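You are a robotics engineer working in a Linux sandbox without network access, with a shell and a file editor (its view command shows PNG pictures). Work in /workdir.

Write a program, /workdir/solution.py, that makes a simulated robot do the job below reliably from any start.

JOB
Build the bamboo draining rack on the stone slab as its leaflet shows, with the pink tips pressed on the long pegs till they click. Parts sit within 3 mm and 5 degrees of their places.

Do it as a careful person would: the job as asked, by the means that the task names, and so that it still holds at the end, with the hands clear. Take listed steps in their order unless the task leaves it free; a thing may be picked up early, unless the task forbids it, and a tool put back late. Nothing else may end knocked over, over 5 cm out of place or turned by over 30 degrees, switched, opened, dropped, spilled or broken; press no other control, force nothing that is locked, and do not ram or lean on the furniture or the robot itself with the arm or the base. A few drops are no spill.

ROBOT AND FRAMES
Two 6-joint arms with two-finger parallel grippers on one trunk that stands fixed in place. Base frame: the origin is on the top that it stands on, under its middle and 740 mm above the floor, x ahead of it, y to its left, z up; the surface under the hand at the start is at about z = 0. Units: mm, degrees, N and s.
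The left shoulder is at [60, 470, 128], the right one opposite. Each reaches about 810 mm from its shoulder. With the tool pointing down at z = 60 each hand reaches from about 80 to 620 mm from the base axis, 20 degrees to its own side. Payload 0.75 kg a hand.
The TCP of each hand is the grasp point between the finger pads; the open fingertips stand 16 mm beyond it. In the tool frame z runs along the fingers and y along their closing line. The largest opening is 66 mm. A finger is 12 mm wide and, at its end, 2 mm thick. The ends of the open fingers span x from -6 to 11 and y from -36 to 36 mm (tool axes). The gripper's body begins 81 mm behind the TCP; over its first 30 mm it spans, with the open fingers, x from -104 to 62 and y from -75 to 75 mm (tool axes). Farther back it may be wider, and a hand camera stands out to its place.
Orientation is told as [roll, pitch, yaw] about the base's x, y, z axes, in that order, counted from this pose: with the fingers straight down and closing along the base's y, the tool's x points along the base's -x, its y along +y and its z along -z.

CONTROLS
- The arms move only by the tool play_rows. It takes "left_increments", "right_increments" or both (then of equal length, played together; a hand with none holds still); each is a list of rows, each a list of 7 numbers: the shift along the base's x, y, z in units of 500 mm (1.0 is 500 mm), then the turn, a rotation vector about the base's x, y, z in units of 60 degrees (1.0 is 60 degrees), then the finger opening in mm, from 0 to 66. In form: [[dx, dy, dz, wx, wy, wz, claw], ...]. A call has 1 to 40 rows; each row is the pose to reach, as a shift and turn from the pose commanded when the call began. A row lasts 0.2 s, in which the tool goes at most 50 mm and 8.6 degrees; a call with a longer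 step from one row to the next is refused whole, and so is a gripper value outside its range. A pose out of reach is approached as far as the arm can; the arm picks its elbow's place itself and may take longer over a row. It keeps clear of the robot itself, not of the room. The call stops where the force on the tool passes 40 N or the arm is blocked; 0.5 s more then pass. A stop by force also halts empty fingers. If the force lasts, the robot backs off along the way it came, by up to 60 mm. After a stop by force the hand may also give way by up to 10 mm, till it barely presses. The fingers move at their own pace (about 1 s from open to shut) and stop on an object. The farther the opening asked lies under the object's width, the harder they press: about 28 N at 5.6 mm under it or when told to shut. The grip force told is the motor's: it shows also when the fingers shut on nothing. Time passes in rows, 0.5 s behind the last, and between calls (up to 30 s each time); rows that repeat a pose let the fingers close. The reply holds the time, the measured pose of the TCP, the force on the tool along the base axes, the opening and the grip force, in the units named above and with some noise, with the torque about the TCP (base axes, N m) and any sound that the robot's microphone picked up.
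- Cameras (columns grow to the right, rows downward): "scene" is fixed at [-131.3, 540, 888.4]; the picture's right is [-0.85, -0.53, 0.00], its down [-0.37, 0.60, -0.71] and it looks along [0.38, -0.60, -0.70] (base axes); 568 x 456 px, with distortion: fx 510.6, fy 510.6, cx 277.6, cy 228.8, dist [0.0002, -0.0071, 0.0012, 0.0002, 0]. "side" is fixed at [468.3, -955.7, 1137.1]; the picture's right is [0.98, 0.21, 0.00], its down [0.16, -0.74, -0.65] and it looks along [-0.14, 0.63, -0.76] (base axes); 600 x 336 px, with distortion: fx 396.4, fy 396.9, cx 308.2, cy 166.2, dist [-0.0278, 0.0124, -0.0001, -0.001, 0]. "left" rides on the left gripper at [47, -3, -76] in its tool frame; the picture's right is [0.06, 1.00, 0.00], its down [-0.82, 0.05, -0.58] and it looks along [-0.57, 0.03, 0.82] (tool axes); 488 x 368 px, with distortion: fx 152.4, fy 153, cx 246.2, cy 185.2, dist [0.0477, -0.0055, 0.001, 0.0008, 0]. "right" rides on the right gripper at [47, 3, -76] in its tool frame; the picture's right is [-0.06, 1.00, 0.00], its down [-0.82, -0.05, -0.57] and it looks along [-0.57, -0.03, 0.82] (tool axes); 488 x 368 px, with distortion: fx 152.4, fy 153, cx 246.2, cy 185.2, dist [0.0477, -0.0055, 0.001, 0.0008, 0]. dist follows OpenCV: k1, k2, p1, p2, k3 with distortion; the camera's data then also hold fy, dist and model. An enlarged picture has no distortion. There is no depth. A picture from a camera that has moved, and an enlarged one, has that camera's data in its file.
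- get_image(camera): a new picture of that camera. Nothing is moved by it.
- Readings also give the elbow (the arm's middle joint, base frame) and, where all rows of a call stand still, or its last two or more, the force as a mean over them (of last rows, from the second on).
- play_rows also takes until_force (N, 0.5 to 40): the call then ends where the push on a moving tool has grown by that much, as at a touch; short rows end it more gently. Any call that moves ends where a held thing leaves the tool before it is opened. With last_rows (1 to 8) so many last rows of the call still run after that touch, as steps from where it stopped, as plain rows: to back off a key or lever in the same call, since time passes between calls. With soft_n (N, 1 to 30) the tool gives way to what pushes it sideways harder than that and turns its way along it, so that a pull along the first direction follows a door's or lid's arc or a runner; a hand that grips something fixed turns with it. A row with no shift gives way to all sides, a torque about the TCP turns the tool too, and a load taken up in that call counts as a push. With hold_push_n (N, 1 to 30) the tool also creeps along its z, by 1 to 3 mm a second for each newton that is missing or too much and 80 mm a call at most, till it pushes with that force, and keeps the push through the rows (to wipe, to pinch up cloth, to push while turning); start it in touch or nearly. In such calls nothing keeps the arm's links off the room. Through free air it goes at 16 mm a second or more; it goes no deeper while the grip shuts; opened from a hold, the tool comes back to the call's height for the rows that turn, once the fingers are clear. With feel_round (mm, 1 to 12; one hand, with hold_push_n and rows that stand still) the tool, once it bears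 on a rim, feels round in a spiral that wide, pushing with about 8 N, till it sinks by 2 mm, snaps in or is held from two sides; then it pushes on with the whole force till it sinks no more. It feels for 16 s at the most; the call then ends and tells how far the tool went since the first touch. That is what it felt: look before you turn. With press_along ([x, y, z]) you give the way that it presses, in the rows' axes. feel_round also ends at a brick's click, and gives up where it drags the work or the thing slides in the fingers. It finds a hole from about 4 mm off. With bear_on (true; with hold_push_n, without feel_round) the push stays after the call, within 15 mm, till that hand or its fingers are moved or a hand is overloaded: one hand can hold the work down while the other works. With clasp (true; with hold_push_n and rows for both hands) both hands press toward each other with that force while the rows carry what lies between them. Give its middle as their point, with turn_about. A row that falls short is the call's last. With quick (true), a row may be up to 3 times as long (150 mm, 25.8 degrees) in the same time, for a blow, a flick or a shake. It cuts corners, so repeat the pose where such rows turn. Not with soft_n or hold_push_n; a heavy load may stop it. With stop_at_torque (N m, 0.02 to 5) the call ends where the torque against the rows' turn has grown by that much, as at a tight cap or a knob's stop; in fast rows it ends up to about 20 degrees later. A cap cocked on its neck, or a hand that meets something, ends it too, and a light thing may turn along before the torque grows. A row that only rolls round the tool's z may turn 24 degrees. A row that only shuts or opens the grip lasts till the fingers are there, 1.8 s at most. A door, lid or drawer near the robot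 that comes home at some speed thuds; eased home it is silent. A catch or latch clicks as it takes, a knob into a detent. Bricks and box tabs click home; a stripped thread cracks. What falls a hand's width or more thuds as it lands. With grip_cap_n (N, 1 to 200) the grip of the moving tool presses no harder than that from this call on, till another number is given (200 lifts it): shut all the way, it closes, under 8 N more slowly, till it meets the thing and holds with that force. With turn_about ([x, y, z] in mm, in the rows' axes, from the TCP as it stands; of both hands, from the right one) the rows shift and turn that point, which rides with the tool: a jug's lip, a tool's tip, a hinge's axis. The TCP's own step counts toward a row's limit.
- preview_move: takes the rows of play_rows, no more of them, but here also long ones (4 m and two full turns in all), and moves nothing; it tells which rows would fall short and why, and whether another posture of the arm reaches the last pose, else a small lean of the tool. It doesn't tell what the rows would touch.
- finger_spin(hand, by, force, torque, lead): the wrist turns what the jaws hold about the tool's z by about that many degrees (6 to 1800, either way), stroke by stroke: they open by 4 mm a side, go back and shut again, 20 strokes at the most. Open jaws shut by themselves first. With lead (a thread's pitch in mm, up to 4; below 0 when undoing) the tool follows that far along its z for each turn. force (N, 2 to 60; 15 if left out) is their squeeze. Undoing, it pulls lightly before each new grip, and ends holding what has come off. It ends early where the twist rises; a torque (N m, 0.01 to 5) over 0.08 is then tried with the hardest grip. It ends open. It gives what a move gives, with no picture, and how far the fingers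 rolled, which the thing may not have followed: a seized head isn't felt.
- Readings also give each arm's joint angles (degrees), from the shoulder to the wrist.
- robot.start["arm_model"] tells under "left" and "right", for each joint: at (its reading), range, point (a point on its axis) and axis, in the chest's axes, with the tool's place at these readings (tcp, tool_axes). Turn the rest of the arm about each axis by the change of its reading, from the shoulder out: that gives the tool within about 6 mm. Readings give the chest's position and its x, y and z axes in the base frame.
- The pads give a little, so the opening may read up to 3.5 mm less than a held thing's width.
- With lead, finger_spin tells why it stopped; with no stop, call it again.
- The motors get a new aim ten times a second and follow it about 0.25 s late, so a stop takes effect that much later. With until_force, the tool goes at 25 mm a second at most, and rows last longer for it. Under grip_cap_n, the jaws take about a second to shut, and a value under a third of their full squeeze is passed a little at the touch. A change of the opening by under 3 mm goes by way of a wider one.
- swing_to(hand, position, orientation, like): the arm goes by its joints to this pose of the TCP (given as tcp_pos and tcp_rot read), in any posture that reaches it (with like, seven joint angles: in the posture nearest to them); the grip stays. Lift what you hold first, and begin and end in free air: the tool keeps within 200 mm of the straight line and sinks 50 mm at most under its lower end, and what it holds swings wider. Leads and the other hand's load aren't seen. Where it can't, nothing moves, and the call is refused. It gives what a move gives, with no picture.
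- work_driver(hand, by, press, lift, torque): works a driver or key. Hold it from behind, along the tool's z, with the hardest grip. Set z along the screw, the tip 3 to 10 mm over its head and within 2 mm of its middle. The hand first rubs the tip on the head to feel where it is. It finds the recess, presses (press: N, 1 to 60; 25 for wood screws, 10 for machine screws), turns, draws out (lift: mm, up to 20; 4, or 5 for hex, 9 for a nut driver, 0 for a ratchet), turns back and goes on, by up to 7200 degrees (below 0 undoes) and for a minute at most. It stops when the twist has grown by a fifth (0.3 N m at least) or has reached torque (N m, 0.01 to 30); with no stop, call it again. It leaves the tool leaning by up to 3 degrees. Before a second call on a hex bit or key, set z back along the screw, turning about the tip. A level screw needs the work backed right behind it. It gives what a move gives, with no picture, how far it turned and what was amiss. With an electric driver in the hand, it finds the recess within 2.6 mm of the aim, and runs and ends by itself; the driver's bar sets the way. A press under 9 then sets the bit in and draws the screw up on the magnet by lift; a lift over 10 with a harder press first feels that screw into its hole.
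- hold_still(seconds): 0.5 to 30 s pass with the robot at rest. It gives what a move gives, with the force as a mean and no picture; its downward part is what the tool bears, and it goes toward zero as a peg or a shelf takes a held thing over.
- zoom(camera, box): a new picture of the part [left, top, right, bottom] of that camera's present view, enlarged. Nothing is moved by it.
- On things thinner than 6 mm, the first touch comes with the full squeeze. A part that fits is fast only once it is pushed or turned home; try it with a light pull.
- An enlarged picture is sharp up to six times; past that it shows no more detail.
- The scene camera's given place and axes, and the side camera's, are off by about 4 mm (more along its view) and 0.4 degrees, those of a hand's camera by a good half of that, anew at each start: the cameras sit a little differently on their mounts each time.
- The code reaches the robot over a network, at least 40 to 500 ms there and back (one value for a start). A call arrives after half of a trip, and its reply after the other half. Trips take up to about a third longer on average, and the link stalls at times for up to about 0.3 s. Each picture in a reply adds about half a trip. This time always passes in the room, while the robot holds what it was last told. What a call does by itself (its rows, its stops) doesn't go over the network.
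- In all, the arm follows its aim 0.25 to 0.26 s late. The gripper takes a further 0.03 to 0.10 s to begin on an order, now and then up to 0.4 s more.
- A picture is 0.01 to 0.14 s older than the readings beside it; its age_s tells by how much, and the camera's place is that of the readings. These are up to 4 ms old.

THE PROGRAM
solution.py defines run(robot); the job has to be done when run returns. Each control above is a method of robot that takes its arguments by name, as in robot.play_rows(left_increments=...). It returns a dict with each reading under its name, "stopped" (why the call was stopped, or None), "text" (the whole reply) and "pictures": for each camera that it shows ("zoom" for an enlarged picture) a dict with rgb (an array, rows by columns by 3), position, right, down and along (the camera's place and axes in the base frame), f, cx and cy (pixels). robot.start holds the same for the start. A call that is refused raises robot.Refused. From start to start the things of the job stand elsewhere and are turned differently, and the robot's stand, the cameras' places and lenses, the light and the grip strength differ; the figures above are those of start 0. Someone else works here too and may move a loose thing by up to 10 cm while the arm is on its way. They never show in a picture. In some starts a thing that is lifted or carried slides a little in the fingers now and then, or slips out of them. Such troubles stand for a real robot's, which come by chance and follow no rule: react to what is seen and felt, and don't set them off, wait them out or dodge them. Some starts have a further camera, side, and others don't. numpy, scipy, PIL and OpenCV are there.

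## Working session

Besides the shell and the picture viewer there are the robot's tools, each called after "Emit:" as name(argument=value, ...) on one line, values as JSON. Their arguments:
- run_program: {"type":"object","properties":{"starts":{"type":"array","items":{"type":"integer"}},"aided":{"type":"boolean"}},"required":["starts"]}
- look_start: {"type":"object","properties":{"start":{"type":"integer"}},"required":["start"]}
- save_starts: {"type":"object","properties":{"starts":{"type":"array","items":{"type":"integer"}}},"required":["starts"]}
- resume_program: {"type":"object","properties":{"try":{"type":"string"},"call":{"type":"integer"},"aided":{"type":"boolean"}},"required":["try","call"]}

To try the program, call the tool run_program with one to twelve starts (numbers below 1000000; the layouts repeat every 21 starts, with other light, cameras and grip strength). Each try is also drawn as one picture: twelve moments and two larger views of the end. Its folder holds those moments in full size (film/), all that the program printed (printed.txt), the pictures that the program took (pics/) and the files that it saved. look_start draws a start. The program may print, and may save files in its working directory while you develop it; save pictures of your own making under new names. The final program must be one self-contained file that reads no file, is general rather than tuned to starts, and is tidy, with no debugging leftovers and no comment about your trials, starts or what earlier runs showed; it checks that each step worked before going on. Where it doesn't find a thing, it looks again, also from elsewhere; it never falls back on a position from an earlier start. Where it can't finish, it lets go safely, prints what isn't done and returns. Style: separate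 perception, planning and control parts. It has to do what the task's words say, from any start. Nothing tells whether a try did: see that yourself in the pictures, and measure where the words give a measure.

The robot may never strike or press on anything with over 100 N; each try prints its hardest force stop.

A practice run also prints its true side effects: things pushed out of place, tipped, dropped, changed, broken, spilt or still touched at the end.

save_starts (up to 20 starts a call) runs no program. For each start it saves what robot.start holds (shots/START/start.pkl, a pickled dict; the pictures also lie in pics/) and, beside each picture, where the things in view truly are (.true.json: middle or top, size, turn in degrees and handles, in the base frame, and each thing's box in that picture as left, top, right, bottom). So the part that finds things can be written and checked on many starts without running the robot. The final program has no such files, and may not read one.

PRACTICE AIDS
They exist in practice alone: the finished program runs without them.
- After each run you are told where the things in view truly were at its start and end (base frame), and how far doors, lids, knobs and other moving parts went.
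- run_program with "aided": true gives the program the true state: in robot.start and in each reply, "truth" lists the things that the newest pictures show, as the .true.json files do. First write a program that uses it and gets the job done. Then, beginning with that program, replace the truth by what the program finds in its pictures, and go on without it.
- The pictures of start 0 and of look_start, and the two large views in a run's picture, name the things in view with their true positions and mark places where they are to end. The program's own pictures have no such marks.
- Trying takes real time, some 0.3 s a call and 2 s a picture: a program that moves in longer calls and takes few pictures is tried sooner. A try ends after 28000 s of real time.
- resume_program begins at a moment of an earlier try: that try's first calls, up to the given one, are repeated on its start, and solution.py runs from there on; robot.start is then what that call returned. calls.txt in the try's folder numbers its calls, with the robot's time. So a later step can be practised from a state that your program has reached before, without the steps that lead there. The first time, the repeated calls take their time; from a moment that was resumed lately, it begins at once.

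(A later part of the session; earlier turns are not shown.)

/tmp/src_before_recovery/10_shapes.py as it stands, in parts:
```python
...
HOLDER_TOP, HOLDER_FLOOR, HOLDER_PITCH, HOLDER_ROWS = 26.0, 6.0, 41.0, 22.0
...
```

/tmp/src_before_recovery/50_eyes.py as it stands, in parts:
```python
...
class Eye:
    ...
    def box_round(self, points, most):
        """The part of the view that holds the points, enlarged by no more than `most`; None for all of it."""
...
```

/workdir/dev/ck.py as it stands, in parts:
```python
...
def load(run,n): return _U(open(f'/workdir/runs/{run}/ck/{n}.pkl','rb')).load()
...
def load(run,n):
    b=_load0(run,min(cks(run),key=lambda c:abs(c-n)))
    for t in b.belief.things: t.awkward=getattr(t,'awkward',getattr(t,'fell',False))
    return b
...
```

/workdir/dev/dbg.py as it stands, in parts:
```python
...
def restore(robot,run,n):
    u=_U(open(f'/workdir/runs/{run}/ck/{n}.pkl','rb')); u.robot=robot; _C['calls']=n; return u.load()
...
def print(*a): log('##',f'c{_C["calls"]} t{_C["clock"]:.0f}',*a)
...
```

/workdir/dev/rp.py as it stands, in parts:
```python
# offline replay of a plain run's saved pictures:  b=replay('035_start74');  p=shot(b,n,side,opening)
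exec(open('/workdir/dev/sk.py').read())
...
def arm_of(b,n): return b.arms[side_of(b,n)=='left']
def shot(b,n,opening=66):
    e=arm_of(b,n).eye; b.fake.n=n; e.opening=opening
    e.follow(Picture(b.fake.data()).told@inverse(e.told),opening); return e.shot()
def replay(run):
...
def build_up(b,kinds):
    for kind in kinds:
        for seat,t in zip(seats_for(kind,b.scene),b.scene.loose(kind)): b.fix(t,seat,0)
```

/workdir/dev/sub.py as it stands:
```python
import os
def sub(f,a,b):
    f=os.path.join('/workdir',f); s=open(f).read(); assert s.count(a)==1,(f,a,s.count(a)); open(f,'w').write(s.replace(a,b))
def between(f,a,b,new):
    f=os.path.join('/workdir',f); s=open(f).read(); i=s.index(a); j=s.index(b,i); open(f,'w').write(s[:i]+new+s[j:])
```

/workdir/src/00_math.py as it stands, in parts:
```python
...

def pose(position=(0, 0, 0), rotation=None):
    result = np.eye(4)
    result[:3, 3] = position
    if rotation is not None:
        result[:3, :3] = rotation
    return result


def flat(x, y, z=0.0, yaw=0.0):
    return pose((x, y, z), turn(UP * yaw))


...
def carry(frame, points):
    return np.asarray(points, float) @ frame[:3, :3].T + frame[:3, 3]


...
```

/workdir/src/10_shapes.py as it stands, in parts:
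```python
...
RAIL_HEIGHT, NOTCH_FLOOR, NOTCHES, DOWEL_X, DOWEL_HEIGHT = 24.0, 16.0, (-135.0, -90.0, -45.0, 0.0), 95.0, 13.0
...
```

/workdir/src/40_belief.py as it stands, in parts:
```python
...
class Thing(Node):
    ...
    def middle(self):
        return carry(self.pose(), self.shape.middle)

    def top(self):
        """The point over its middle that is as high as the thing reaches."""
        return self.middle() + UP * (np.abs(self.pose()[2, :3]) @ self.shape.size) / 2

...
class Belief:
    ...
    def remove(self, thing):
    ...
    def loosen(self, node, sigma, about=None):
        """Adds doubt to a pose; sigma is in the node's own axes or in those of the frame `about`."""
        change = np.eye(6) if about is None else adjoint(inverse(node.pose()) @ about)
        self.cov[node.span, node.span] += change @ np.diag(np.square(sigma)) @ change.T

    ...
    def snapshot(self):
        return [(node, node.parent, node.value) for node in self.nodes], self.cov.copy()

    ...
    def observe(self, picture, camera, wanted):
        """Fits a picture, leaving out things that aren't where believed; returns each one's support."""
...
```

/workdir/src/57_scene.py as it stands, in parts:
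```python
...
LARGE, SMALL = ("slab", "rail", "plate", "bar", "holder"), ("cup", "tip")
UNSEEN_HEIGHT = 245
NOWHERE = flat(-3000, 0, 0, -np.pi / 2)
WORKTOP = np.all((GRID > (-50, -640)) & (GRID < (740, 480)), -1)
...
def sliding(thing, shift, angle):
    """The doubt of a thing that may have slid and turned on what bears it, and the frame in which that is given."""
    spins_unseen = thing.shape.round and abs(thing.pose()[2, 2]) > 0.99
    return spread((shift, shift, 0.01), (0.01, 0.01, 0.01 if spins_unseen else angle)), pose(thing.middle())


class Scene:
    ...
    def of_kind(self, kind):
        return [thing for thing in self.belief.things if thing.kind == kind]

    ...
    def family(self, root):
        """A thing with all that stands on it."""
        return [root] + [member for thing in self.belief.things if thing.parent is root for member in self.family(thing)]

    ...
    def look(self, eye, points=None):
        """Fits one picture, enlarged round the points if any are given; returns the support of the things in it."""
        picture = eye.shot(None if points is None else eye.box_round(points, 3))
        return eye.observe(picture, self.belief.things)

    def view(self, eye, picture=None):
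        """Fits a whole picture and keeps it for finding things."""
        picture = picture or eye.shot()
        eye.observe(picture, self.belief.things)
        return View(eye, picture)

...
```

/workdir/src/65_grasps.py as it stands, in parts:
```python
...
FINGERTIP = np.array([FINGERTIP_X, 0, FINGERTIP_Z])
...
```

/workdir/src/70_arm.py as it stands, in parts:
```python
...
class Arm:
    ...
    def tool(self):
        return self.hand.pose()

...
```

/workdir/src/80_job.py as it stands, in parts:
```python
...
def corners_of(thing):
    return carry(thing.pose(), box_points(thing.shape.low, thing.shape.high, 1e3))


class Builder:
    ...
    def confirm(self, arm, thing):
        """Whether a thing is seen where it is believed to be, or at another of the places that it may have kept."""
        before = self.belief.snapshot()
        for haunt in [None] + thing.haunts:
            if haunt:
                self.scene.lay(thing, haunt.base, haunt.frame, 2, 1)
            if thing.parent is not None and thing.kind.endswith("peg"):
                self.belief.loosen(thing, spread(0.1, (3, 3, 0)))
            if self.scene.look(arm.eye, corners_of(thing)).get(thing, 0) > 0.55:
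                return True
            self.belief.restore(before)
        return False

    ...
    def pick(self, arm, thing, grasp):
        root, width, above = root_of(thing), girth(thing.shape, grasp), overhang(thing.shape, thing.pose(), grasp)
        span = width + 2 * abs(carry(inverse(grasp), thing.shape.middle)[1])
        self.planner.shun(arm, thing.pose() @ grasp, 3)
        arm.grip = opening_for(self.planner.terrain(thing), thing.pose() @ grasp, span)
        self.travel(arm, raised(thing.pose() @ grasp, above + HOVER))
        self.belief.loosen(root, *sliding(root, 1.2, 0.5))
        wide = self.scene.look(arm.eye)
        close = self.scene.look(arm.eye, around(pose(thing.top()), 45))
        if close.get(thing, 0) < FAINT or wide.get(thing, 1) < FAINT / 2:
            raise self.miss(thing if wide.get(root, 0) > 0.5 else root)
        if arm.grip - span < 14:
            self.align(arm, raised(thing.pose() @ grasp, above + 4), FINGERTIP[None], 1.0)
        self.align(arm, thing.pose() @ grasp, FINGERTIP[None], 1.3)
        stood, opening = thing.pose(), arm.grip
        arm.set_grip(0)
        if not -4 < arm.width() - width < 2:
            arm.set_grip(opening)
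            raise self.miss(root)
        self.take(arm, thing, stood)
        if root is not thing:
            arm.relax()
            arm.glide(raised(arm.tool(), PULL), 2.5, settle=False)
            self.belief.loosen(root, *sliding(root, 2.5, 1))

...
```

```bash
cd /workdir; cat src/65_grasps.py src/56_search.py; cat dev/dbg.py dev/x6.py dev/x7.py
```

```text
# ======================================================================== planning: grasps

# How an upright part is held: fingertip height over its foot, offsets along it, tilts about the closing line (degrees),
# and how many turns leave it looking the same; then the places along its length at which a fallen one is held.
Hold = namedtuple("Hold", "height offsets tilts symmetry stations")
HOLDS = {"rail": Hold(5, (18,), (0, 15, -15), 1, (18, -22, 55, -68, 120, -112, 145, -150)),
         "bar": Hold(5, (0, 16, -16, 32, -32), (0, 15, 30, -15), 2, (0, 28, -28, 67, -67)),
         "plate": Hold(3.5, (0,), (0, 15, 30, -15), 2, (0, 25, -25, 55, -55)),
         "long peg": Hold(92, (0,), (0, 12, 24, 34), 24, (65, 95, 40, 109, 10)),
         "short peg": Hold(54, (0,), (0, 12, 24, 34), 24, (45, 68, 25, 7)),
         "tip": Hold(4, (0,), (0, 9, 18, 27, 36, -12, -22, -32, -40), 24, (8,)),
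         "cup": Hold(78, (0,), (0, 12, 24, 34), 24, (60, 85, 30))}
FINGERTIP = np.array([FINGERTIP_X, 0, FINGERTIP_Z])
ASIDES = (10, -10, 19, -19)
NUDGES = [flat(0, 0, height, spin * DEG) for height in (0, 4) for spin in (0, -5, 5)]
EASY, RISKY, FAR = 9.0, 45.0, 1e3
HOVER, PULL = 25.0, 26.0

# A way to move a part: the arm, the tool's pose in the part's frame, the seat and the part's spin in it.
Move = namedtuple("Move", "cost arm thing grasp seat spin")


def leaning(tilt):
    """The tool's rotation when tilted from straight down about its closing line, by degrees."""
    return turn((0, -tilt * DEG, 0)) @ TOOL_DOWN


@cache
def upright_styles(kind):
    """Tool poses in the frame of a part that stands on its foot, each with a dislike."""
    hold = HOLDS[kind]
    return [(pose((offset, 0, hold.height), leaning(tilt)) @ pose(-FINGERTIP), abs(offset) / 25 + (tilt / 26) ** 2 + 0.6 * (tilt < 0))
            for offset in hold.offsets for tilt in hold.tilts]


@cache
def fallen_styles(kind):
    """Tool poses from all sides in the frame of a part, where it clears the gripper's body, each with a dislike."""
    shape, styles = SHAPES[kind], []
    rolls = (0, 90, 270) if kind in ("rail", "bar") else (0,)
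    for (rank, station), tilt, roll in itertools.product(enumerate(HOLDS[kind].stations), range(-170, 181, 10), rolls):
        centre = (0, 0, station) if shape.round else (station, 0, shape.middle[2])
        grasp = pose(centre, turn((roll * DEG, 0, 0)) @ leaning(tilt)) @ pose(UP * shape.size.min() / 4 - FINGERTIP)
        if np.all(np.any(np.abs(carry(grasp, BODY_POINTS) - shape.middle) > shape.size / 2 + 5, 1)):
            styles.append((grasp, 2 + 1.5 * rank + (tilt / 60) ** 2 + 2 * (tilt < 0)))
    return styles


def tipped(shape):
    """The pose in which a round part lies on the table, and any other stands on its end."""
    return pose(UP * shape.size[0] / 2, turn((0, 90 * DEG, 0))) @ pose(-shape.middle)


def girth(shape, grasp):
    """A part's width between the pads."""
    return shape.size[np.argmax(np.abs(grasp[:3, 1]))]


def overhang(shape, frame, grasp):
    """How far a part at a pose rises above the fingertips that hold it."""
    return carry(frame, outline_points(shape))[:, 2].max() - carry(frame @ grasp, FINGERTIP)[2]


def opening_for(terrain, tool, width):
    """The widest of a few openings round a width for which the fingers have room."""
    openings = np.minimum(width + np.array([20, 15, 10]), WIDE_OPEN)
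    room = [np.count_nonzero(terrain.depths(carry(tool, gripper_points(opening)))[:2] < 1) for opening in openings]
    return float(openings[np.argmax(room)])


def view_pose(arm, bearing, radius, tilt, height):
    """A tool pose by its bearing toward the middle of the table (degrees), its radius from the shoulder and its tilt."""
    swung = flat(*arm.chain.shoulder[:2], height, -np.sign(arm.chain.shoulder[1]) * bearing * DEG)
    return swung @ pose((radius, 0, 0), leaning(tilt))


@cache
def outline_points(shape):
    """Points round a part, in its own frame."""
    return box_points(shape.low, shape.high, 12)


def moving_points(arm):
    """Points round the gripper and what it holds, in tool axes."""
    load = [carry(arm.held.value, outline_points(arm.held.shape))] if arm.held else []
    return np.vstack([gripper_points(arm.grip if arm.held is None else arm.width())] + load)


def awkwardness(chain, tool):
    """Nought for an easy posture, FAR for one that the arm can't hold steadily."""
    if tool[2, 2] > -0.4 or abs(tool[2, 1]) > 0.6:
        return FAR
    stretch, wrist = chain.stretch(tool), tool[:3, 3] - chain.hand * tool[:3, 2] - chain.shoulder
    if stretch > 0.965 or np.hypot(*wrist[:2]) < 120:
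        return FAR
    q = chain.joints(tool)
    if chain.margin(q) < 4 * DEG or q[4] < 18 * DEG or abs(q[3]) > 100 * DEG:
        return FAR
    near = intrusion(chain, raised(tool, PULL / 2), PULL / 2) if stretch < 0.7 else -np.inf
    return ((max(0, stretch - 0.88) / 0.045) ** 2 + max(0, 1 - chain.margin(q) / (20 * DEG)) + 0.4 * abs(q[3]) + 0.1 * abs(q[5])
            + 20 * tool[2, 1] ** 2 + (max(0, near + 6) / 6) ** 2 + FAR * (near > 8))


class Grasps:
    """The ways in which an arm may hold a part: tool poses in its frame, by style and by spin about its axis."""

    def __init__(self, arm, thing):
        self.arm, self.thing, count = arm, thing, max(HOLDS[thing.kind].symmetry, 2)
        self.spins = np.arange(count) * 2 * np.pi / count
        styles = upright_styles(thing.kind) * thing.upright() + fallen_styles(thing.kind) * (thing.awkward or not thing.upright())
        if arm.held is thing:
            styles = [(inverse(thing.value), 0)]
        self.dislikes = np.array([dislike for _, dislike in styles])
        self.poses = [[flat(0, 0, 0, spin) @ grasp for spin in self.spins] for grasp, _ in styles]

    def least(self, costs):
        return np.min(costs + self.dislikes[:, None])

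    def join(self, first, last, goal):
        """The cheapest move from the cost tables of its two ends."""
        total = first[:, :, None] + last[:, None, :] + self.dislikes[:, None, None]
        if HOLDS[self.thing.kind].symmetry == 1:
            total = total + FAR * (1 - np.eye(len(self.spins)))
        style, start, end = np.unravel_index(np.argmin(total), total.shape)
        return Move(total[style, start, end], self.arm, self.thing, self.poses[style][start], goal, self.spins[end] - self.spins[start])


class Planner:
    """Chooses arms, grasps and resting places."""

    def __init__(self, arms, scene):
        self.arms, self.scene, self.shunned = arms, scene, []
        self.fixtures = [column(0, 0, 54, 0, 70), column(0, 0, 24, 0, 300)]
        for arm in arms:
            x, y, _ = arm.chain.shoulder
            self.fixtures += [column(x, y, 108, 0, 14), column(x, y, 68, 0, 85), column(x, y, 54, 0, 165)]

    def terrain(self, without=None):
        things = [thing for thing in self.scene.belief.things if thing is not without]
        solids = self.fixtures + [solid for thing in things for solid in solids_of(thing)]
        return Terrain(solids, self.scene.clutter())

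    def shun(self, arm, tool, penalty):
        """Makes a tool pose that didn't work out, and those like it, dearer."""
        self.shunned.append((arm, tool, penalty))

    def penalty(self, arm, tool):
        return sum(penalty for other, failed, penalty in self.shunned
                   if other is arm and np.linalg.norm((tool - failed)[:3, 3]) < 12 and np.abs(tool - failed)[:3, :3].max() < 0.23)

    def cost(self, arm, terrain, thing, frame, grasp, aside=0):
        """The cost of a grasp of a part at a pose, with the jaws' middle that far aside of the part's."""
        tool = frame @ grasp @ pose((0, aside, 0))
        cost = awkwardness(arm.chain, tool) + abs(aside) / 8
        if cost >= FAR:
            return FAR
        gripper = gripper_points(min(girth(thing.shape, grasp) + 2 * abs(aside) + 10, WIDE_OPEN))
        points = carry(tool, gripper)
        if np.linalg.norm(frame[:2, 3] - arm.chain.shoulder[:2]) < 165:
            points = np.vstack([points, carry(attainable(arm.chain, tool, 2 * PULL), gripper)])
        lift = terrain.lift(np.vstack([points, carry(frame, outline_points(thing.shape))]))
        short = max(arm.chain.stretch(raised(tool, max(lift, overhang(thing.shape, frame, grasp) + HOVER))) - 0.96, 0)
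        return cost + terrain.crowding(points) + (short / 0.015) ** 2 + self.penalty(arm, tool)

    def entry(self, arm, terrain, thing, grasp):
        """The cost of taking a grasp, and the tool's pose for it: a loose tip slides to the middle as the jaws shut."""
        best = (self.cost(arm, terrain, thing, thing.pose(), grasp), grasp)
        if thing.kind == "tip" and best[0] > 2:
            nudges = NUDGES if thing.awkward and best[0] < FAR else NUDGES[:1]
            for nudge, aside in itertools.product(nudges, ASIDES):
                cost = self.cost(arm, terrain, thing, thing.pose(), nudge @ grasp, aside)
                best = min(best, (cost, nudge @ grasp @ flat(0, aside)), key=lambda option: option[0])
        return best

    def costs(self, grasps, terrain, frame):
        """The cost of each grasp of a part at a pose."""
        return np.array([[self.cost(grasps.arm, terrain, grasps.thing, frame, grasp) for grasp in row] for row in grasps.poses])

    def first_costs(self, grasps, terrain):
        """The cost of taking each grasp where the part is now; in the hand, only the present one is to be had."""
        if grasps.arm.held is grasps.thing:
            return np.where(grasps.spins == 0, 0, FAR)[None]
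        return np.array([[self.entry(grasps.arm, terrain, grasps.thing, grasp)[0] for grasp in row] for row in grasps.poses])

    def pick_grasp(self, move):
        """The tool's pose in the part's frame before the jaws shut."""
        return self.entry(move.arm, self.terrain(move.thing), move.thing, move.grasp)[1]

    def able(self, thing):
        """The arms that may move a part."""
        return [arm for arm in self.arms if arm.held is thing] or self.arms

    def moves(self, things, seats):
        """For each seat, the best move there of each of the things by each arm, cheapest first."""
        found = [[] for _ in seats]
        starts = [self.terrain(thing) for thing in things]
        around = starts[0] if len(things) == 1 else self.terrain()
        for arm in self.able(things[0]):
            ends = [self.costs(Grasps(arm, things[0]), around, seat.pose()) for seat in seats]
            for thing, terrain in zip(things, starts):
                grasps = Grasps(arm, thing)
                first = self.first_costs(grasps, terrain)
                for options, seat, last in zip(found, seats, ends):
                    options.append(grasps.join(first, last, seat))
        return [sorted(options, key=lambda move: move.cost) for options in found]

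    def rests(self, terrain, shape, rest, arms, spins):
        """Free poses on the table for a part that rests in a given way, those first that the arms reach best."""
        spots = np.mgrid[90:560:20, -440:441:20].reshape(2, -1).T
        distances = np.linalg.norm(spots[:, None] - [arm.chain.shoulder[:2] for arm in arms], axis=2)
        for x, y in spots[np.argsort(np.abs(distances - 380).max(1))][:400]:
            for yaw in range(0, 360 // min(spins, 12), 30):
                frame = flat(x, y, 0, yaw * DEG) @ rest
                depths = terrain.depths(carry(frame, outline_points(shape)))
                if depths[-2] < 1:
                    yield frame, 1.5 * (depths[-1] > 1)

    def detour(self, thing, seat, rest):
        """The best move to a free place on the table, to rest there in a given way, at the cost of going on to the seat as well."""
        terrain, resting = self.terrain(thing), Thing(thing.kind, rest)
        givers = [(grasps, self.first_costs(grasps, terrain)) for grasps in (Grasps(arm, thing) for arm in self.able(thing))]
        takers = [(grasps, self.costs(grasps, terrain, seat.pose())) for grasps in (Grasps(arm, resting) for arm in self.arms)]
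        pairs = [(giver.least(first) + taker.least(last), giver, first, taker, last) for giver, first in givers for taker, last in takers]
        best, spins = Move(FAR, *[None] * 5), HOLDS[thing.kind].symmetry if resting.upright() else 1
        for least, giver, first, taker, last in sorted(pairs, key=lambda pair: pair[0]):
            if least + EASY > min(best.cost, RISKY + EASY):
                break
            for frame, cramped in itertools.islice(self.rests(terrain, thing.shape, rest, (giver.arm, taker.arm), spins), 30):
                move = giver.join(first, self.costs(giver, terrain, frame), Seat(thing.kind, None, frame, 0))
                if move.cost < best.cost:
                    onward = taker.join(self.costs(taker, terrain, frame), last, seat)
                    best = min(best, move._replace(cost=move.cost + onward.cost + cramped), key=lambda option: option.cost)
        return best

    def next_move(self, things, seats):
        """The move to make next; a part that fell goes first, unless it is hemmed in."""
        groups = [[thing] for thing in things if thing.awkward] + [[thing for thing in things if not thing.awkward]]
        return min((self.best_move(group, seats) for group in groups if group), key=lambda move: move.cost - 20 * move.thing.awkward)

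    def best_move(self, things, seats):
        """A move to the seat that has the fewest easy ones, or by way of the table if it has none."""
        options, awkward = self.moves(things, seats), things[0].awkward
        easy = [0 if awkward else sum(move.cost < EASY for move in moves) for moves in options]
        index = min(range(len(seats)), key=lambda i: (easy[i] == 0, easy[i], -options[i][0].cost * (1 if easy[i] else -1)))
        move = options[index][0]._replace(cost=options[index][0].cost + 25 * things[0].doubtful)
        if move.cost < EASY:
            return move
        rests = [np.eye(4)] * (not move.thing.kind.endswith("peg")) + [tipped(move.thing.shape)] * awkward
        detours = [self.detour(thing, seats[index], rest) for thing in things for rest in rests]
        return min([move] + detours, key=lambda option: option.cost + 5 * (option is not move))

    def vantage(self, spot, height, used=()):
        """An arm and a tool pose from which its camera sees a spot well, if possible not from a place used before."""
        best = (np.inf, None, None)
        for arm in [arm for arm in self.arms if arm.held] or self.arms:
            bearing, points, terrain = np.arctan2(*(spot - arm.chain.shoulder)[1::-1]), moving_points(arm), self.terrain(arm.held)
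            for swing, tilt, ahead in itertools.product((0, 45, -45, 90, -90, 140, -140), (0, 14, 28), (0, 70, 150)):
                tool = flat(*spot[:2], height, bearing + swing * DEG) @ pose((-ahead, 0, 0), leaning(tilt))
                camera = tool @ arm.eye.node.value
                seen = carry(inverse(camera), spot)
                sight = spot + (0, 0, 25) + np.linspace(0.1, 0.9, 17)[:, None] * (camera[:3, 3] - spot)
< truncated lines 263-355 >
...np.mgrid[0.5:height:2, 0.5:width:2], 0, -1)[..., ::-1]
            placed = [(other.shape, other.pose()) for other in self.belief.things if other is not self.thing]
            rays = view.picture.rays(pixels) @ camera[:3, :3].T
            depth, owner, expected, _ = trace(placed, camera[:3, 3], rays)
            depth, explained = (cv2.resize(image.reshape(pixels.shape[:2]).astype(np.float32), None, fx=2, fy=2, interpolation=cv2.INTER_NEAREST)
                                for image in (depth, (expected == material) | ((owner < 0) & self.stopped(camera[:3, 3], rays))))
            share = view.materials[material].astype(np.float32)
            explained = cv2.dilate(explained, disc(1 + view.picture.focal[0] / 250))[:height, :width]
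            self.maps[view] = depth, share * (1 - 0.9 * explained) - 1.3 * (1 - share)
        return self.maps[view]

    def gain(self, views, points):
        total = np.zeros(points.shape[:-1])
        for view in views:
            depth, gain = self.maps_of(view)
            pixels, shown = view.pixels(points)
            x, y = np.moveaxis(np.clip(np.rint(pixels), 0, view.picture.size - 1).astype(int), -1, 0)
            total += gain[y, x] * (shown & (np.linalg.norm(points - view.camera()[:3, 3], axis=-1) < depth[y, x]))
        return total

    def grow(self, views, seed):
        """The score and the frame of the best way to lay the part through a point."""
        random, count = self.belief.random, 2400
        pitches = np.where(random.random(count) < 0.5, 0, np.minimum(random.uniform(0, 115 if self.thing.shape.round else 50, count), 90))
        angles = np.c_[random.uniform(-np.pi, np.pi, count), -pitches * DEG, np.zeros(count)]
        along = Rotation.from_euler("ZYX", angles).apply((self.length, 0, 0)) * random.uniform(-1, 1, (count, 1))
        trials = np.c_[seed + along + random.normal(size=(count, 3)) * (3, 3, 6), angles]
        scale = np.r_[1, 1, 1, 1 / self.length, 1 / self.length, 0 if self.thing.shape.round else 1 / 30]
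        for width in (10, 8, 6, 4, 3, 3, 2, 2, 1.5, 1, 0.7):
            points = np.swapaxes(Rotation.from_euler("ZYX", trials[:, 3:]).as_matrix() @ self.body.T + trials[:, :3, None], 1, 2)
            gaps = np.min(points[..., 2] - self.ground[cells_of(points)], 1)
            scores = (self.gain(views, points).mean(1) - np.minimum(np.abs(gaps - 1), 8 - gaps.clip(None, 0) / 4) / 15
                      - 0.1 * np.abs(np.sin(2 * trials[:, 4:])).sum(1))
            best = trials[np.argsort(-scores)[:15]]
            trials = np.vstack([best, np.repeat(best, 20, 0) + random.normal(size=(300, 6)) * random.random((300, 6)) ** 2 * 1.5 * width * scale])
        return scores.max(), pose(best[0, :3], Rotation.from_euler("ZYX", best[0, 3:]).as_matrix())

    def frames(self, views, region):
        """Likely frames, best first, along whose x axis the part lies within a region of the grid."""
        inside = (region & (self.clutter < 15))[::2, ::2]
        seeds = np.array([np.c_[GRID[::2, ::2][inside], np.full(inside.sum(), level)] for level in self.LEVELS])
        volume = np.zeros(inside.shape + (len(self.LEVELS),), np.float32)
        volume[inside] = self.gain(views, seeds).T
        gains = (volume - 0.8 * cv2.blur(np.maximum(volume, 0), (19, 19)) - self.LEVELS / 1000)[inside].T.ravel()
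        found = [self.grow(views, seeds.reshape(-1, 3)[i]) for i in peaks(gains, seeds.reshape(-1, 3), 0.4, 45, 4)]
        return [frame for score, frame in sorted(found, key=lambda pair: -pair[0]) if score > 0]

import pickle,os,time,traceback,io
np.set_printoptions(precision=2,suppress=True,linewidth=170)
_LOG=open('log.txt','w',buffering=1); _N=[0]; _C={'calls':0,'clock':0,'truth':None,'B':None}
def log(*a): _LOG.write(" ".join(map(str,a))+"\n")
def tw(T): return to_twist(T)/spread(1,1)
def truth_of(things):
    out=[];pegs=[]
    for t in things:
        n=t['name'];c=t['centre'];y=t['yaw']*DEG
        kind={'drip slab':'slab','notched rail':'rail','cross bar':'bar','cup plate':'plate','chopstick cup':'cup','peg tip':'tip'}.get(n,n)
        if kind not in SHAPES: continue
        if kind in('bar','plate'): y+=np.pi/2
        out.append([kind,flat(c[0],c[1],t['foot_top_z'][0],y)])
        if 'peg' in kind: pegs.append((c[0],c[1],y))
    if len(pegs)==8:
        m=np.mean(pegs,0); out.append(['holder',flat(m[0],m[1],0,m[2]+np.pi/2)])
    return out
_STD=('clock','left','right','chest')
class Count:
    def __init__(s,r): s.r=r; s.start=r.start; s.Refused=r.Refused
    def __getattr__(s,n):
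        def f(**k):
            r=getattr(s.r,n)(**k); _C['calls']+=1; _C['clock']=r.get('clock',_C['clock'])
            if r.get('truth') and n!='play_rows': _C['truth']=r['truth']
            if n=='preview_move': _C['pv']=[v for k,v in r.items() if 'short' in k]
            if n in('play_rows','swing_to'):
                extra=[l for l in r['text'].split('\n') if l and (not l.startswith(_STD) or 'reach' in l or 'short' in l) and not l.startswith('stops so far')]
                if extra or r['stopped']: log('   !!',_C['calls'],r['stopped'],extra)
            return r
        return f
_obs=Eye.observe
def _observe(self,picture,things,*a,**k):
    if _C.get('quiet'): return _obs(self,picture,things)
    things=list(things); t=time.process_time(); r=_obs(self,picture,things,*a,**k); t=time.process_time()-t
    _N[0]=_C['calls']; k=1.3
    im=cv2.resize(picture.rgb,None,fx=k,fy=k,interpolation=cv2.INTER_CUBIC)
    m=cv2.resize(picture.hidden,None,fx=k,fy=k,interpolation=cv2.INTER_NEAREST)>0
    im[m,2]=np.minimum(im[m,2].astype(int)+60,255)
    things=[x for x in things if x in self.belief.things]
    e=self.belief.edges(picture,self.node,things) if things else []
    if len(e):
        off,st=e.search(4); met=np.any((st>0)&(np.abs(off)<.4+2.2*e.noise[:,None]),1)
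        for px,ok in zip(e.pixels,met): cv2.circle(im,tuple((((px+.5)*k-.5)*16).astype(int)),16,(0,255,0) if ok else (255,0,0),-1,cv2.LINE_AA,4)
    cv2.putText(im,str(_N[0]),(4,im.shape[0]-8),0,.6,(255,255,0))
    os.makedirs('ov',exist_ok=True); cv2.imwrite(f'ov/{_N[0]:03}.jpg',im[...,::-1])
    short={'long peg':'L','short peg':'S'}
    log(f'    look {_N[0]} {self.name[0]} f{picture.focal[0]:.0f} {t:.1f}s',' '.join(f'{short.get(x.kind,x.kind[:2])}{min(9,int(v*10))}' for x,v in r.items()))
    return r
Eye.observe=_observe
def _true_err(thing):
    if not _C['truth']: return ''
    c=carry(thing.pose(),thing.shape.middle); best=None
    for t in _C['truth']:
        if {'drip slab':'slab','notched rail':'rail','cross bar':'bar','cup plate':'plate','chopstick cup':'cup','peg tip':'tip'}.get(t['name'],t['name'])==thing.kind:
            d=np.array(t['centre'][:2])-c[:2]
            if best is None or np.hypot(*d)<np.hypot(*best[0]): best=(d,t['foot_top_z'])
    return '' if best is None else f'true-belief {best[0]} z{best[1]}'
def _state():
    b=_C['B']; arm=b.busy
    if arm is None: return ''
    s=f'w{arm.width():.1f} F{np.round(arm.reply.get(arm.side+"_mean force",arm.reply[arm.side+"_wrist_force"]))}'
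    if arm.held and _C.get('seat'): s+=f' err{tw(inverse(_C["seat"].pose())@arm.held.pose())}'
    else: s+=f' off{(arm.tool()[:3,3]-arm.tool_at(arm.aim)[:3,3])}'
    return s
def _wrap(cls,name,before=None,after=None):
    raw=cls.__dict__[name]; static=isinstance(raw,staticmethod); f=raw.__func__ if static else raw
    def g(*a,**k):
        if before: before(*a,**k)
        r=f(*a,**k)
        if after: after(r,*a,**k)
        return r
    setattr(cls,name,staticmethod(g) if static else g)
def _mv(m): return f'{m.arm.side} {m.thing.kind} at {m.thing.pose()[:3,3].round()} cost {m.cost:.1f} tilt {np.arccos(-m.grasp[2,2])/DEG:.0f} yaw {yaw_of(m.thing.pose()@m.grasp@pose(rotation=TOOL_DOWN))/DEG:.0f} spin {m.spin/DEG:.0f}'
_wrap(Planner,'pick_grasp',lambda s,m:_C.update(move=m))
_wrap(Builder,'pick',lambda s,a,t,g:(_C.update(seat=None),log(f'PICK c{_C["calls"]} t{_C["clock"]:.0f}',_mv(_C['move']),f'aside {carry(inverse(g),t.shape.middle)[1]:.0f} at {carry(g,FINGERTIP).round()} tool {(t.pose()@g)[2,:3]}')),lambda r,s,a,t,g:log('  held',tw(t.value@g),_state()))
_wrap(Builder,'line_up',lambda s,a,seat:(_C.update(seat=seat),log(' INSERT',seat.frame[:3,3],f'stretch {a.chain.stretch(a.tool()):.2f}',_state())))
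_wrap(Builder,'insert',None,lambda r,s,a,seat:log('  inserted',r,_state(),'tool',(a.held.pose()-seat.pose())[:3,3]@a.tool()[:3,:3]))
_wrap(Builder,'examine',None,lambda r,s,p:log(' EXAMINED',p.middle(),p.pose()[:3,2],p.doubtful))
_wrap(Builder,'release',None,lambda r,*a:log('  released'))
_wrap(Builder,'set_down',lambda s,a,f:log(' SETDOWN',f.frame[:3,3],yaw_of(f.frame)/DEG))
_wrap(Builder,'lower',None,lambda r,arm,g,a,b,p:log(f'   lower {b}',_state()))
_wrap(Builder,'feel_round',None,lambda r,*a:log('   feel',_state()))
_wrap(Arm,'glide',None,lambda r,*a,**k:log('   glide',_state(),'dq',(a[0].aim-a[0].linkage.q)/DEG))
def _played(r,arm,j):
    if _C.get('pressing'): log('   press',_state(),(arm.aim-arm.linkage.q)/DEG)
_wrap(Arm,'play',None,_played)
_wrap(Builder,'press',lambda *a:_C.update(pressing=1),lambda *a:_C.update(pressing=0))
_put=Belief.put
def _put2(self,node,parent,value,*a,**k):
    if parent is not None and node.parent is parent and isinstance(parent,Thing): log('  RESULT',node.kind,tw(inverse(value)@node.value),_true_err(node))
    _put(self,node,parent,value,*a,**k)
Belief.put=_put2
class _P(pickle.Pickler):
    def persistent_id(s,o):
        if isinstance(o,Count): return ('robot',0)
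        if isinstance(o,np.ndarray) and o.ndim==3 and o.size>3e5: return ('none',0)
        if isinstance(o,Shape): return ('shape',[k for k,v in SHAPES.items() if v is o][0])
        if isinstance(o,type) and globals().get(o.__name__) is o: return ('cls',o.__name__)
class _U(pickle.Unpickler):
    def persistent_load(s,p): return {'none':lambda:None,'robot':lambda:s.robot,'shape':lambda:SHAPES[p[1]],'cls':lambda:globals()[p[1]]}[p[0]]()
def checkpoint(b,*a):
    os.makedirs('ck',exist_ok=True)
    for e in [a.eye for a in b.arms]+b.eyes: e.wide.maps={}
    for arm in b.arms: arm.reply={k:v for k,v in arm.reply.items() if k!='pictures'}
    with open(f'ck/{_C["calls"]}.pkl','wb') as f: _P(f).dump(b)
    log(f'== checkpoint {_C["calls"]} {a[0]}')
def restore(robot,run,n):
    u=_U(open(f'/workdir/runs/{run}/ck/{n}.pkl','rb')); u.robot=robot; _C['calls']=n; return u.load()
_wrap(Builder,'advance',checkpoint)
_wrap(Scene,'merit',lambda *a:_C.update(quiet=1),lambda r,s,root,f,v,fl:_C.update(quiet=0) or log('   merit',root.kind,root.middle(),root.pose()[2,:3] if fl else '',r))
_wrap(Builder,'seek',lambda s,t:log('SEEK',t.kind,t.pose()[:3,3],_truths(t.kind)),lambda r,s,t:log(' FOUND',t.middle(),t.pose()[2,:3],_truths(t.kind)))
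def _surveyed(r,b):
    log('SURVEYED missing',b.scene.missing(COUNTS)); im=cv2.applyColorMap(np.clip(b.planner.terrain().grown[0],0,255).astype(np.uint8),cv2.COLORMAP_JET); cv2.imwrite('terrain.png',im[::-1,::-1])
_wrap(Builder,'survey',None,_surveyed)

_NAMES={'slab':'drip slab','rail':'notched rail','bar':'cross bar','plate':'cup plate','cup':'chopstick cup','tip':'peg tip','holder':'short peg'}
def _truths(kind): return [(t['centre'],t['yaw'],t['tilt']) for t in _C['truth'] or [] if t['name']==_NAMES.get(kind,kind)]
_print=print
def print(*a): log('##',f'c{_C["calls"]} t{_C["clock"]:.0f}',*a)
_wrap(Builder,'recover',lambda s,t:log('  recover',_state()))
_wrap(Arm,'reaches',None,lambda r,s,t:r or log('   BARRED',s.side,t[:3,3],_C.get('pv')))
_wrap(Builder,'sight_held',lambda s,a,*k:_C.update(was=a.held.value),lambda r,s,a,p,sl:log(f'   SIGHT{len(sl)} {a.held.kind} {r[0]:.2f} slid',tw(_C['was']@pose(inverse(_C['was'])[:3,3])@inverse(a.held.value@pose(inverse(_C['was'])[:3,3])))))
def summary(b): _print('open:',b.undone(),_C['calls'],round(_C['clock']))

RESUME=None
STOP=0
class _Stop(BaseException): pass
def _maybe(b,*a):
    _C['n']=_C.get('n',0)+1
    if STOP and _C['n']>STOP: raise _Stop()
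_wrap(Builder,'advance',_maybe)
_run,_Builder=run,Builder
def _builder(robot):
    b=_C['B']=restore(robot,*RESUME) if RESUME else _Builder(robot)
    if RESUME: Builder.survey=lambda s:None
    return b
def run(robot):
    robot=Count(robot); b=_builder(robot)
    try:
        try: b.survey(); b.build()
        except (Trouble,Stuck) as reason: _print('giving up:',reason); b.recover(f'giving up {reason}')
        b.finish()
    except _Stop: pass
    except Exception: log(traceback.format_exc()); _print(traceback.format_exc()[-100:])
    summary(b)

# drop harness
import zlib
CHANCE={'rail':.35,'bar':.5,'plate':.3,'long peg':.8,'tip':.8,'short peg':.8,'cup':.7}
_D={}
_travel=Builder.travel
def _dropping(self,arm,goal):
    if 'rng' not in _D:
        _D['rng']=rng=np.random.default_rng(zlib.crc32(self.eyes[0].wide.told.tobytes()))
        _D['plan']={k:int(rng.integers(STEPS[k])) for k,p in CHANCE.items() if rng.random()<p}; log('PLAN',_D['plan'])
    t=arm.held
    if t is None or _D['plan'].get(t.kind)!=sum(x.built for x in self.scene.of_kind(t.kind)): return _travel(self,arm,goal)
    del _D['plan'][t.kind]
    ts=route(arm,self.planner.terrain(t),moving_points(arm),attainable(arm.chain,goal))
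    n=max(3,int(len(ts)*_D['rng'].uniform(.25,.95)))
    cs=arm.commands_for([arm.joints_for(x) for x in ts[:n]])
    if len(cs)>30: arm.play([arm.joints_for(x) for x in ts[:n-4]]); cs=arm.commands_for([arm.joints_for(x) for x in ts[n-4:n]])
    rows=arm.rows_to(cs+cs[-1:]*2)
    for r in rows[-5:]: r[6]=min(66,arm.width()+14)
    arm.held=None
    with suppress(Trouble): arm.send(arm.robot.play_rows,cs[-1],**{arm.side+'_increments':rows})
    arm.anchor(arm.linkage.q); log('DROP',t.kind,f'c{_C["calls"]}',t.middle()); arm.held=t; arm.set_grip(0)
    raise Trouble('not dropped')
Builder.travel=_dropping
_frames=Search.frames
def _frames2(s,views,region):
    t=time.process_time(); r=_frames(s,views,region); _D['views']=views
    log('   frames',f'{time.process_time()-t:.1f}s',*[f'{f[:3,3].round()}{f[:3,0].round(1)}' for f in r[:3]]); return r
Search.frames=_frames2
_seek=Builder.seek
def _seek2(b,t):
    _D['views']=[]; was=t.pose(); c=_C['calls']
    try: _seek(b,t)
    finally:
        import copy
        vs=[]
        for v in _D['views']:
            p=copy.copy(v.picture); p.maps={}; p.rgb=cv2.imencode('.png',p.rgb)[1].tobytes(); p.smooth=p.tones=None; vs.append((v.eye,p,v.stance,v.table))
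        for e in [a.eye for a in b.arms]+b.eyes: e.wide.maps={}
        for arm in b.arms: arm.reply={k:v for k,v in arm.reply.items() if k!='pictures'}
        os.makedirs('seek',exist_ok=True)
        with open(f'seek/{c}.pkl','wb') as f: _P(f).dump((b,t,was,vs,_truths(t.kind)))
Builder.seek=_seek2
_step=Builder.step
def _step2(b,kind):
    try: _step(b,kind)
    except Stuck as e:
        log('STUCK',kind,e); _print('stuck',kind,e)
        if kind in('rail','bar') or any(a.held for a in b.arms): raise
        for t in b.belief.things: t.astray=False
Builder.step=_step2
```

```bash
cd /workdir; cat > /tmp/rh.py <<'EOF'
exec(open('/workdir/dev/rp.py').read())
for s in sys.argv[1:]:
    b=replay('035_start'+s); nm=b.fake.names; ks=sorted(nm)
    h=b.scene.of_kind('holder')[0]; seen=0
    build_up(b,['rail','bar','plate'])
    for n in ks[19:]:
        if nm[n]=='zoom': continue
        arm=arm_of(b,n); e=arm.eye
        d=json.load(open(b.fake.dir+f'{n:03}_{nm[n]}.json'))
        if np.linalg.norm(np.array(d['position'][:2])-h.middle()[:2])>160: continue
        p=shot(b,n,32); tip=carry(arm.tool(),FINGERTIP)
        pegs=[r for r in b.scene.family(h)[1:] if np.linalg.norm(r.top()[:2]-tip[:2])<10 and 12<tip[2]-r.top()[2]<38]
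        if not pegs: continue
        b.belief.loosen(h,*sliding(h,2.5,1)); e.observe(p,b.belief.things); before=b.belief.snapshot(); out=[]; fam=b.scene.family(h)
        for k in (-2,-1,0,1,2):
            h.value=h.value@flat(41*k,0); b.belief.loosen(h,*sliding(h,1.2,.5)); sup=e.observe(p,fam); out.append(f'{sup.get(h,-1):.2f}/{np.mean(list(sup.values())):.2f}')
            b.belief.restore(before)
        print(s,n,pegs[0].kind,out,flush=True)
        b.belief.remove(pegs[0])
EOF
time python3 /tmp/rh.py 75 77 2>&1 | tail -30
```

```text
75 352 long peg ['0.23/0.47', '0.04/0.47', '0.95/0.85', '0.05/0.56', '0.04/0.28']
75 382 long peg ['0.17/0.55', '0.21/0.59', '0.95/0.89', '0.08/0.58', '0.04/0.32']
75 415 long peg ['0.07/0.36', '0.11/0.60', '1.00/0.96', '0.09/0.63', '0.05/0.41']
75 445 long peg ['0.04/0.35', '0.14/0.54', '0.92/0.96', '0.06/0.51', '0.06/0.51']
75 596 short peg ['0.07/0.48', '0.03/0.54', '0.54/0.89', '0.04/0.70', '0.03/0.54']
75 628 short peg ['0.04/0.26', '0.08/0.46', '0.39/0.80', '0.04/0.48', '0.03/0.25']
75 658 short peg ['0.02/0.02', '0.06/0.53', '0.69/0.88', '0.22/0.37', '0.05/0.02']
75 689 short peg ['0.03/0.03', '0.04/0.02', '0.30/0.65', '0.02/0.01', '0.02/0.01']
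77 363 long peg ['0.11/0.42', '0.05/0.48', '1.00/0.89', '0.04/0.55', '0.04/0.28']
77 398 long peg ['0.20/0.53', '0.36/0.61', '1.00/0.87', '0.08/0.55', '0.06/0.33']
77 428 long peg ['0.16/0.38', '0.26/0.57', '1.00/0.88', '0.09/0.56', '0.07/0.42']
77 457 long peg ['0.08/0.04', '0.09/0.36', '0.38/0.81', '0.12/0.41', '0.05/0.40']
77 614 short peg ['0.11/0.50', '0.05/0.59', '0.77/0.93', '0.07/0.75', '0.04/0.64']
77 645 short peg ['0.09/0.30', '0.17/0.52', '0.50/0.85', '0.06/0.49', '0.04/0.30']
77 674 short peg ['0.01/0.00', '0.03/0.34', '0.46/0.64', '0.08/0.54', '0.13/0.13']
77 704 short peg ['0.07/0.04', '0.05/0.04', '1.00/1.00', '0.06/0.06', '0.06/0.06']
real	0m36.274s
user	0m34.994s
sys	0m1.220s
```

```bash
cd /workdir; cat > /tmp/e1.py <<'EOF'
exec(open('/workdir/dev/sub.py').read())
sub('src/57_scene.py','''UNSEEN_HEIGHT = 245
''','''PITCHES = {"rail": NOTCHES[1] - NOTCHES[0], "holder": HOLDER_PITCH}
UNSEEN_HEIGHT = 245
''')
sub('src/57_scene.py','''    def view(self, eye, picture=None):''','''    def check(self, eye, thing, points=None):
        """Like look, but a thing gets no support if it fits only because its notches or pegs repeat."""
        picture = eye.shot(None if points is None else eye.box_round(points, 3))
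        support = eye.observe(picture, self.belief.things)
        if thing.kind not in PITCHES or thing.parent is not None:
            return support
        family, before, marks = self.family(thing), self.belief.snapshot(), []
        for repeats in (0, -2, -1, 1, 2):
            thing.value = thing.value @ flat(PITCHES[thing.kind] * repeats, 0)
            self.belief.loosen(thing, *sliding(thing, 1.2, 0.5))
            found = eye.observe(picture, family)
            marks.append((found.get(thing, 0) + np.mean(list(found.values()) or [0])) / 2)
            self.belief.restore(before)
        return support | dict.fromkeys(family, 0) if max(marks[1:]) > max(marks[0] + 0.08, 0.75) else support

    def view(self, eye, picture=None):''')
sub('src/80_job.py','''self.scene.look(arm.eye, corners_of(thing)).get''','''self.scene.check(arm.eye, thing, corners_of(thing)).get''')
sub('src/80_job.py','''        wide = self.scene.look(arm.eye)
''','''        wide = self.scene.check(arm.eye, root)
''')
EOF
python3 /tmp/e1.py; grep -n "HOLDER_\|NOTCHES" src/10_shapes.py; cat dev/sk.py; cat src/00_math.py | sed -n 1,85p
```

```text
151:RAIL_HEIGHT, NOTCH_FLOOR, NOTCHES, DOWEL_X, DOWEL_HEIGHT = 24.0, 16.0, (-135.0, -90.0, -45.0, 0.0), 95.0, 13.0
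154:HOLDER_TOP, HOLDER_FLOOR = 26.0, 6.0
155:HOLDER_HOLES = [flat(x, y, HOLDER_FLOOR) for y in (22, -22) for x in (-61.5, -20.5, 20.5, 61.5)]
175:    for x in NOTCHES[::-1]:
219:    shape.add_block(75.5, 37, HOLDER_TOP, 0.0)
exec(open('/workdir/dev/lib.py').read())
class _U(pickle.Unpickler):
    def persistent_load(s,p): return {'none':lambda:None,'robot':lambda:None,'shape':lambda:SHAPES[p[1]],'cls':lambda:globals()[p[1]]}[p[0]]()
def load(f):
    b,t,was,vs,tr=_U(open(f,'rb')).load(); views=[]
    for eye,p,stance,table in vs:
        p.rgb=cv2.imdecode(np.frombuffer(p.rgb,np.uint8),1); p.smooth=cv2.GaussianBlur(p.rgb.astype(np.float32),(0,0),.7); p.tones=tone(p.smooth)
        with eye.back_at(stance): views.append(View(eye,p,table))
    return b,t,was,views,tr
def cases(run,kind=None):
    import re
    out=[]
    for d in sorted(glob.glob(f'/workdir/runs/{run}_start*'),key=lambda d:int(d.split('start')[-1])):
        kinds=re.findall(r'^SEEK ([a-z ]+) \[',open(d+'/log.txt').read(),re.M)
        for k,f in zip(kinds,sorted(glob.glob(d+'/seek/*.pkl'),key=lambda f:int(f.split('/')[-1][:-4]))):
            if kind in (None,k): out.append((d.split('start')[-1]+'/'+f.split('/')[-1][:-4],k,f))
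    return out
def draw(b,t,v,size=260,crop=True,label=''):
    im=v.picture.rgb; px=v.pixels(carry(t.pose(),box_points(t.shape.low,t.shape.high,1e3)))[0]
    c=(px.min(0)+px.max(0))/2; h=min(max(np.ptp(px,axis=0).max()*.6,25),250)
    if not crop: c,h=v.picture.size/2,v.picture.size[0]/2
    k=size/2/h; M=np.array([[k,0,size/2-k*c[0]],[0,k,size/2-k*c[1]]]); im=cv2.warpAffine(im,M,(size,size if crop else size*3//4+0),flags=cv2.INTER_CUBIC) if crop else cv2.resize(im,None,fx=k,fy=k,interpolation=cv2.INTER_AREA)
    if not crop: M=np.array([[k,0,0],[0,k,0]])
    snap=b.belief.snapshot()
    with v.eye.back_at(v.stance): e=b.belief.edges(v.picture,v.eye.node,[t])
    b.belief.restore(snap)
    if len(e):
        off,st=e.search(4); met=np.any((st>0)&(np.abs(off)<.4+2.2*e.noise[:,None]),1)
        for p,ok in zip(e.pixels@M[:,:2].T+M[:,2],met): cv2.circle(im,tuple((p*16).astype(int)),14,(0,255,0) if ok else (255,0,0),-1,cv2.LINE_AA,4)
    cv2.putText(im,label,(2,12),0,.45,(255,255,0)); return im
def _old(b):
    if 'clutter' in b.scene.__dict__: b.scene.strangers=b.scene.__dict__.pop('clutter')
    for t in b.belief.things: t.awkward=getattr(t,'awkward',getattr(t,'fell',False))
_load1=load
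def load(*a):
    r=_load1(*a); _old(r[0] if isinstance(r,tuple) else r); return r
"""Builds the bamboo draining rack on its slab with two soft arms and their hand cameras.

Perception fits edge models of the parts to the pictures and keeps all poses, with each arm's
calibration, in one Kalman filter. Planning picks clear, reachable grasps. Control closes the
loop over the joints' friction and feels the parts home. Units are mm, radians and N.
"""
import itertools
import re
from collections import namedtuple
from contextlib import contextmanager, suppress
from functools import cache

import cv2
import numpy as np
from scipy.spatial.transform import Rotation

cv2.setNumThreads(1)

DEG = np.pi / 180
UP = np.array([0.0, 0.0, 1.0])
TOOL_DOWN = np.diag([-1.0, 1.0, -1.0])


# ======================================================================== poses

def unit(v):
    return v / np.maximum(np.linalg.norm(v, axis=-1, keepdims=True), 1e-9)


def skew(v):
    return np.array([[0, -v[2], v[1]], [v[2], 0, -v[0]], [-v[1], v[0], 0]])


def turn(rotvec):
    return cv2.Rodrigues(np.asarray(rotvec, float).reshape(3, 1))[0]


def turn_of(matrix):
    return Rotation.from_matrix(matrix).as_rotvec()


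def pose(position=(0, 0, 0), rotation=None):
    result = np.eye(4)
    result[:3, 3] = position
    if rotation is not None:
        result[:3, :3] = rotation
    return result


def flat(x, y, z=0.0, yaw=0.0):
    return pose((x, y, z), turn(UP * yaw))


def yaw_of(frame):
    return np.arctan2(frame[1, 0], frame[0, 0])


def inverse(frame):
    return pose(-frame[:3, :3].T @ frame[:3, 3], frame[:3, :3].T)


def from_twist(twist):
    return pose(twist[:3], turn(twist[3:]))


def to_twist(frame):
    return np.r_[frame[:3, 3], turn_of(frame[:3, :3])]


def carry(frame, points):
    return np.asarray(points, float) @ frame[:3, :3].T + frame[:3, 3]


def adjoint(frame):
    """Maps a small motion in the frame's own axes to one about the base's origin."""
    result = np.zeros((6, 6))
    result[:3, :3] = result[3:, 3:] = frame[:3, :3]
    result[:3, 3:] = skew(frame[:3, 3]) @ frame[:3, :3]
    return result


def spread(shift, angle):
    """Six standard deviations from those of the shift (mm) and of the turn (degrees)."""
    return np.r_[np.broadcast_to(shift, 3), np.broadcast_to(angle, 3) * DEG]
```

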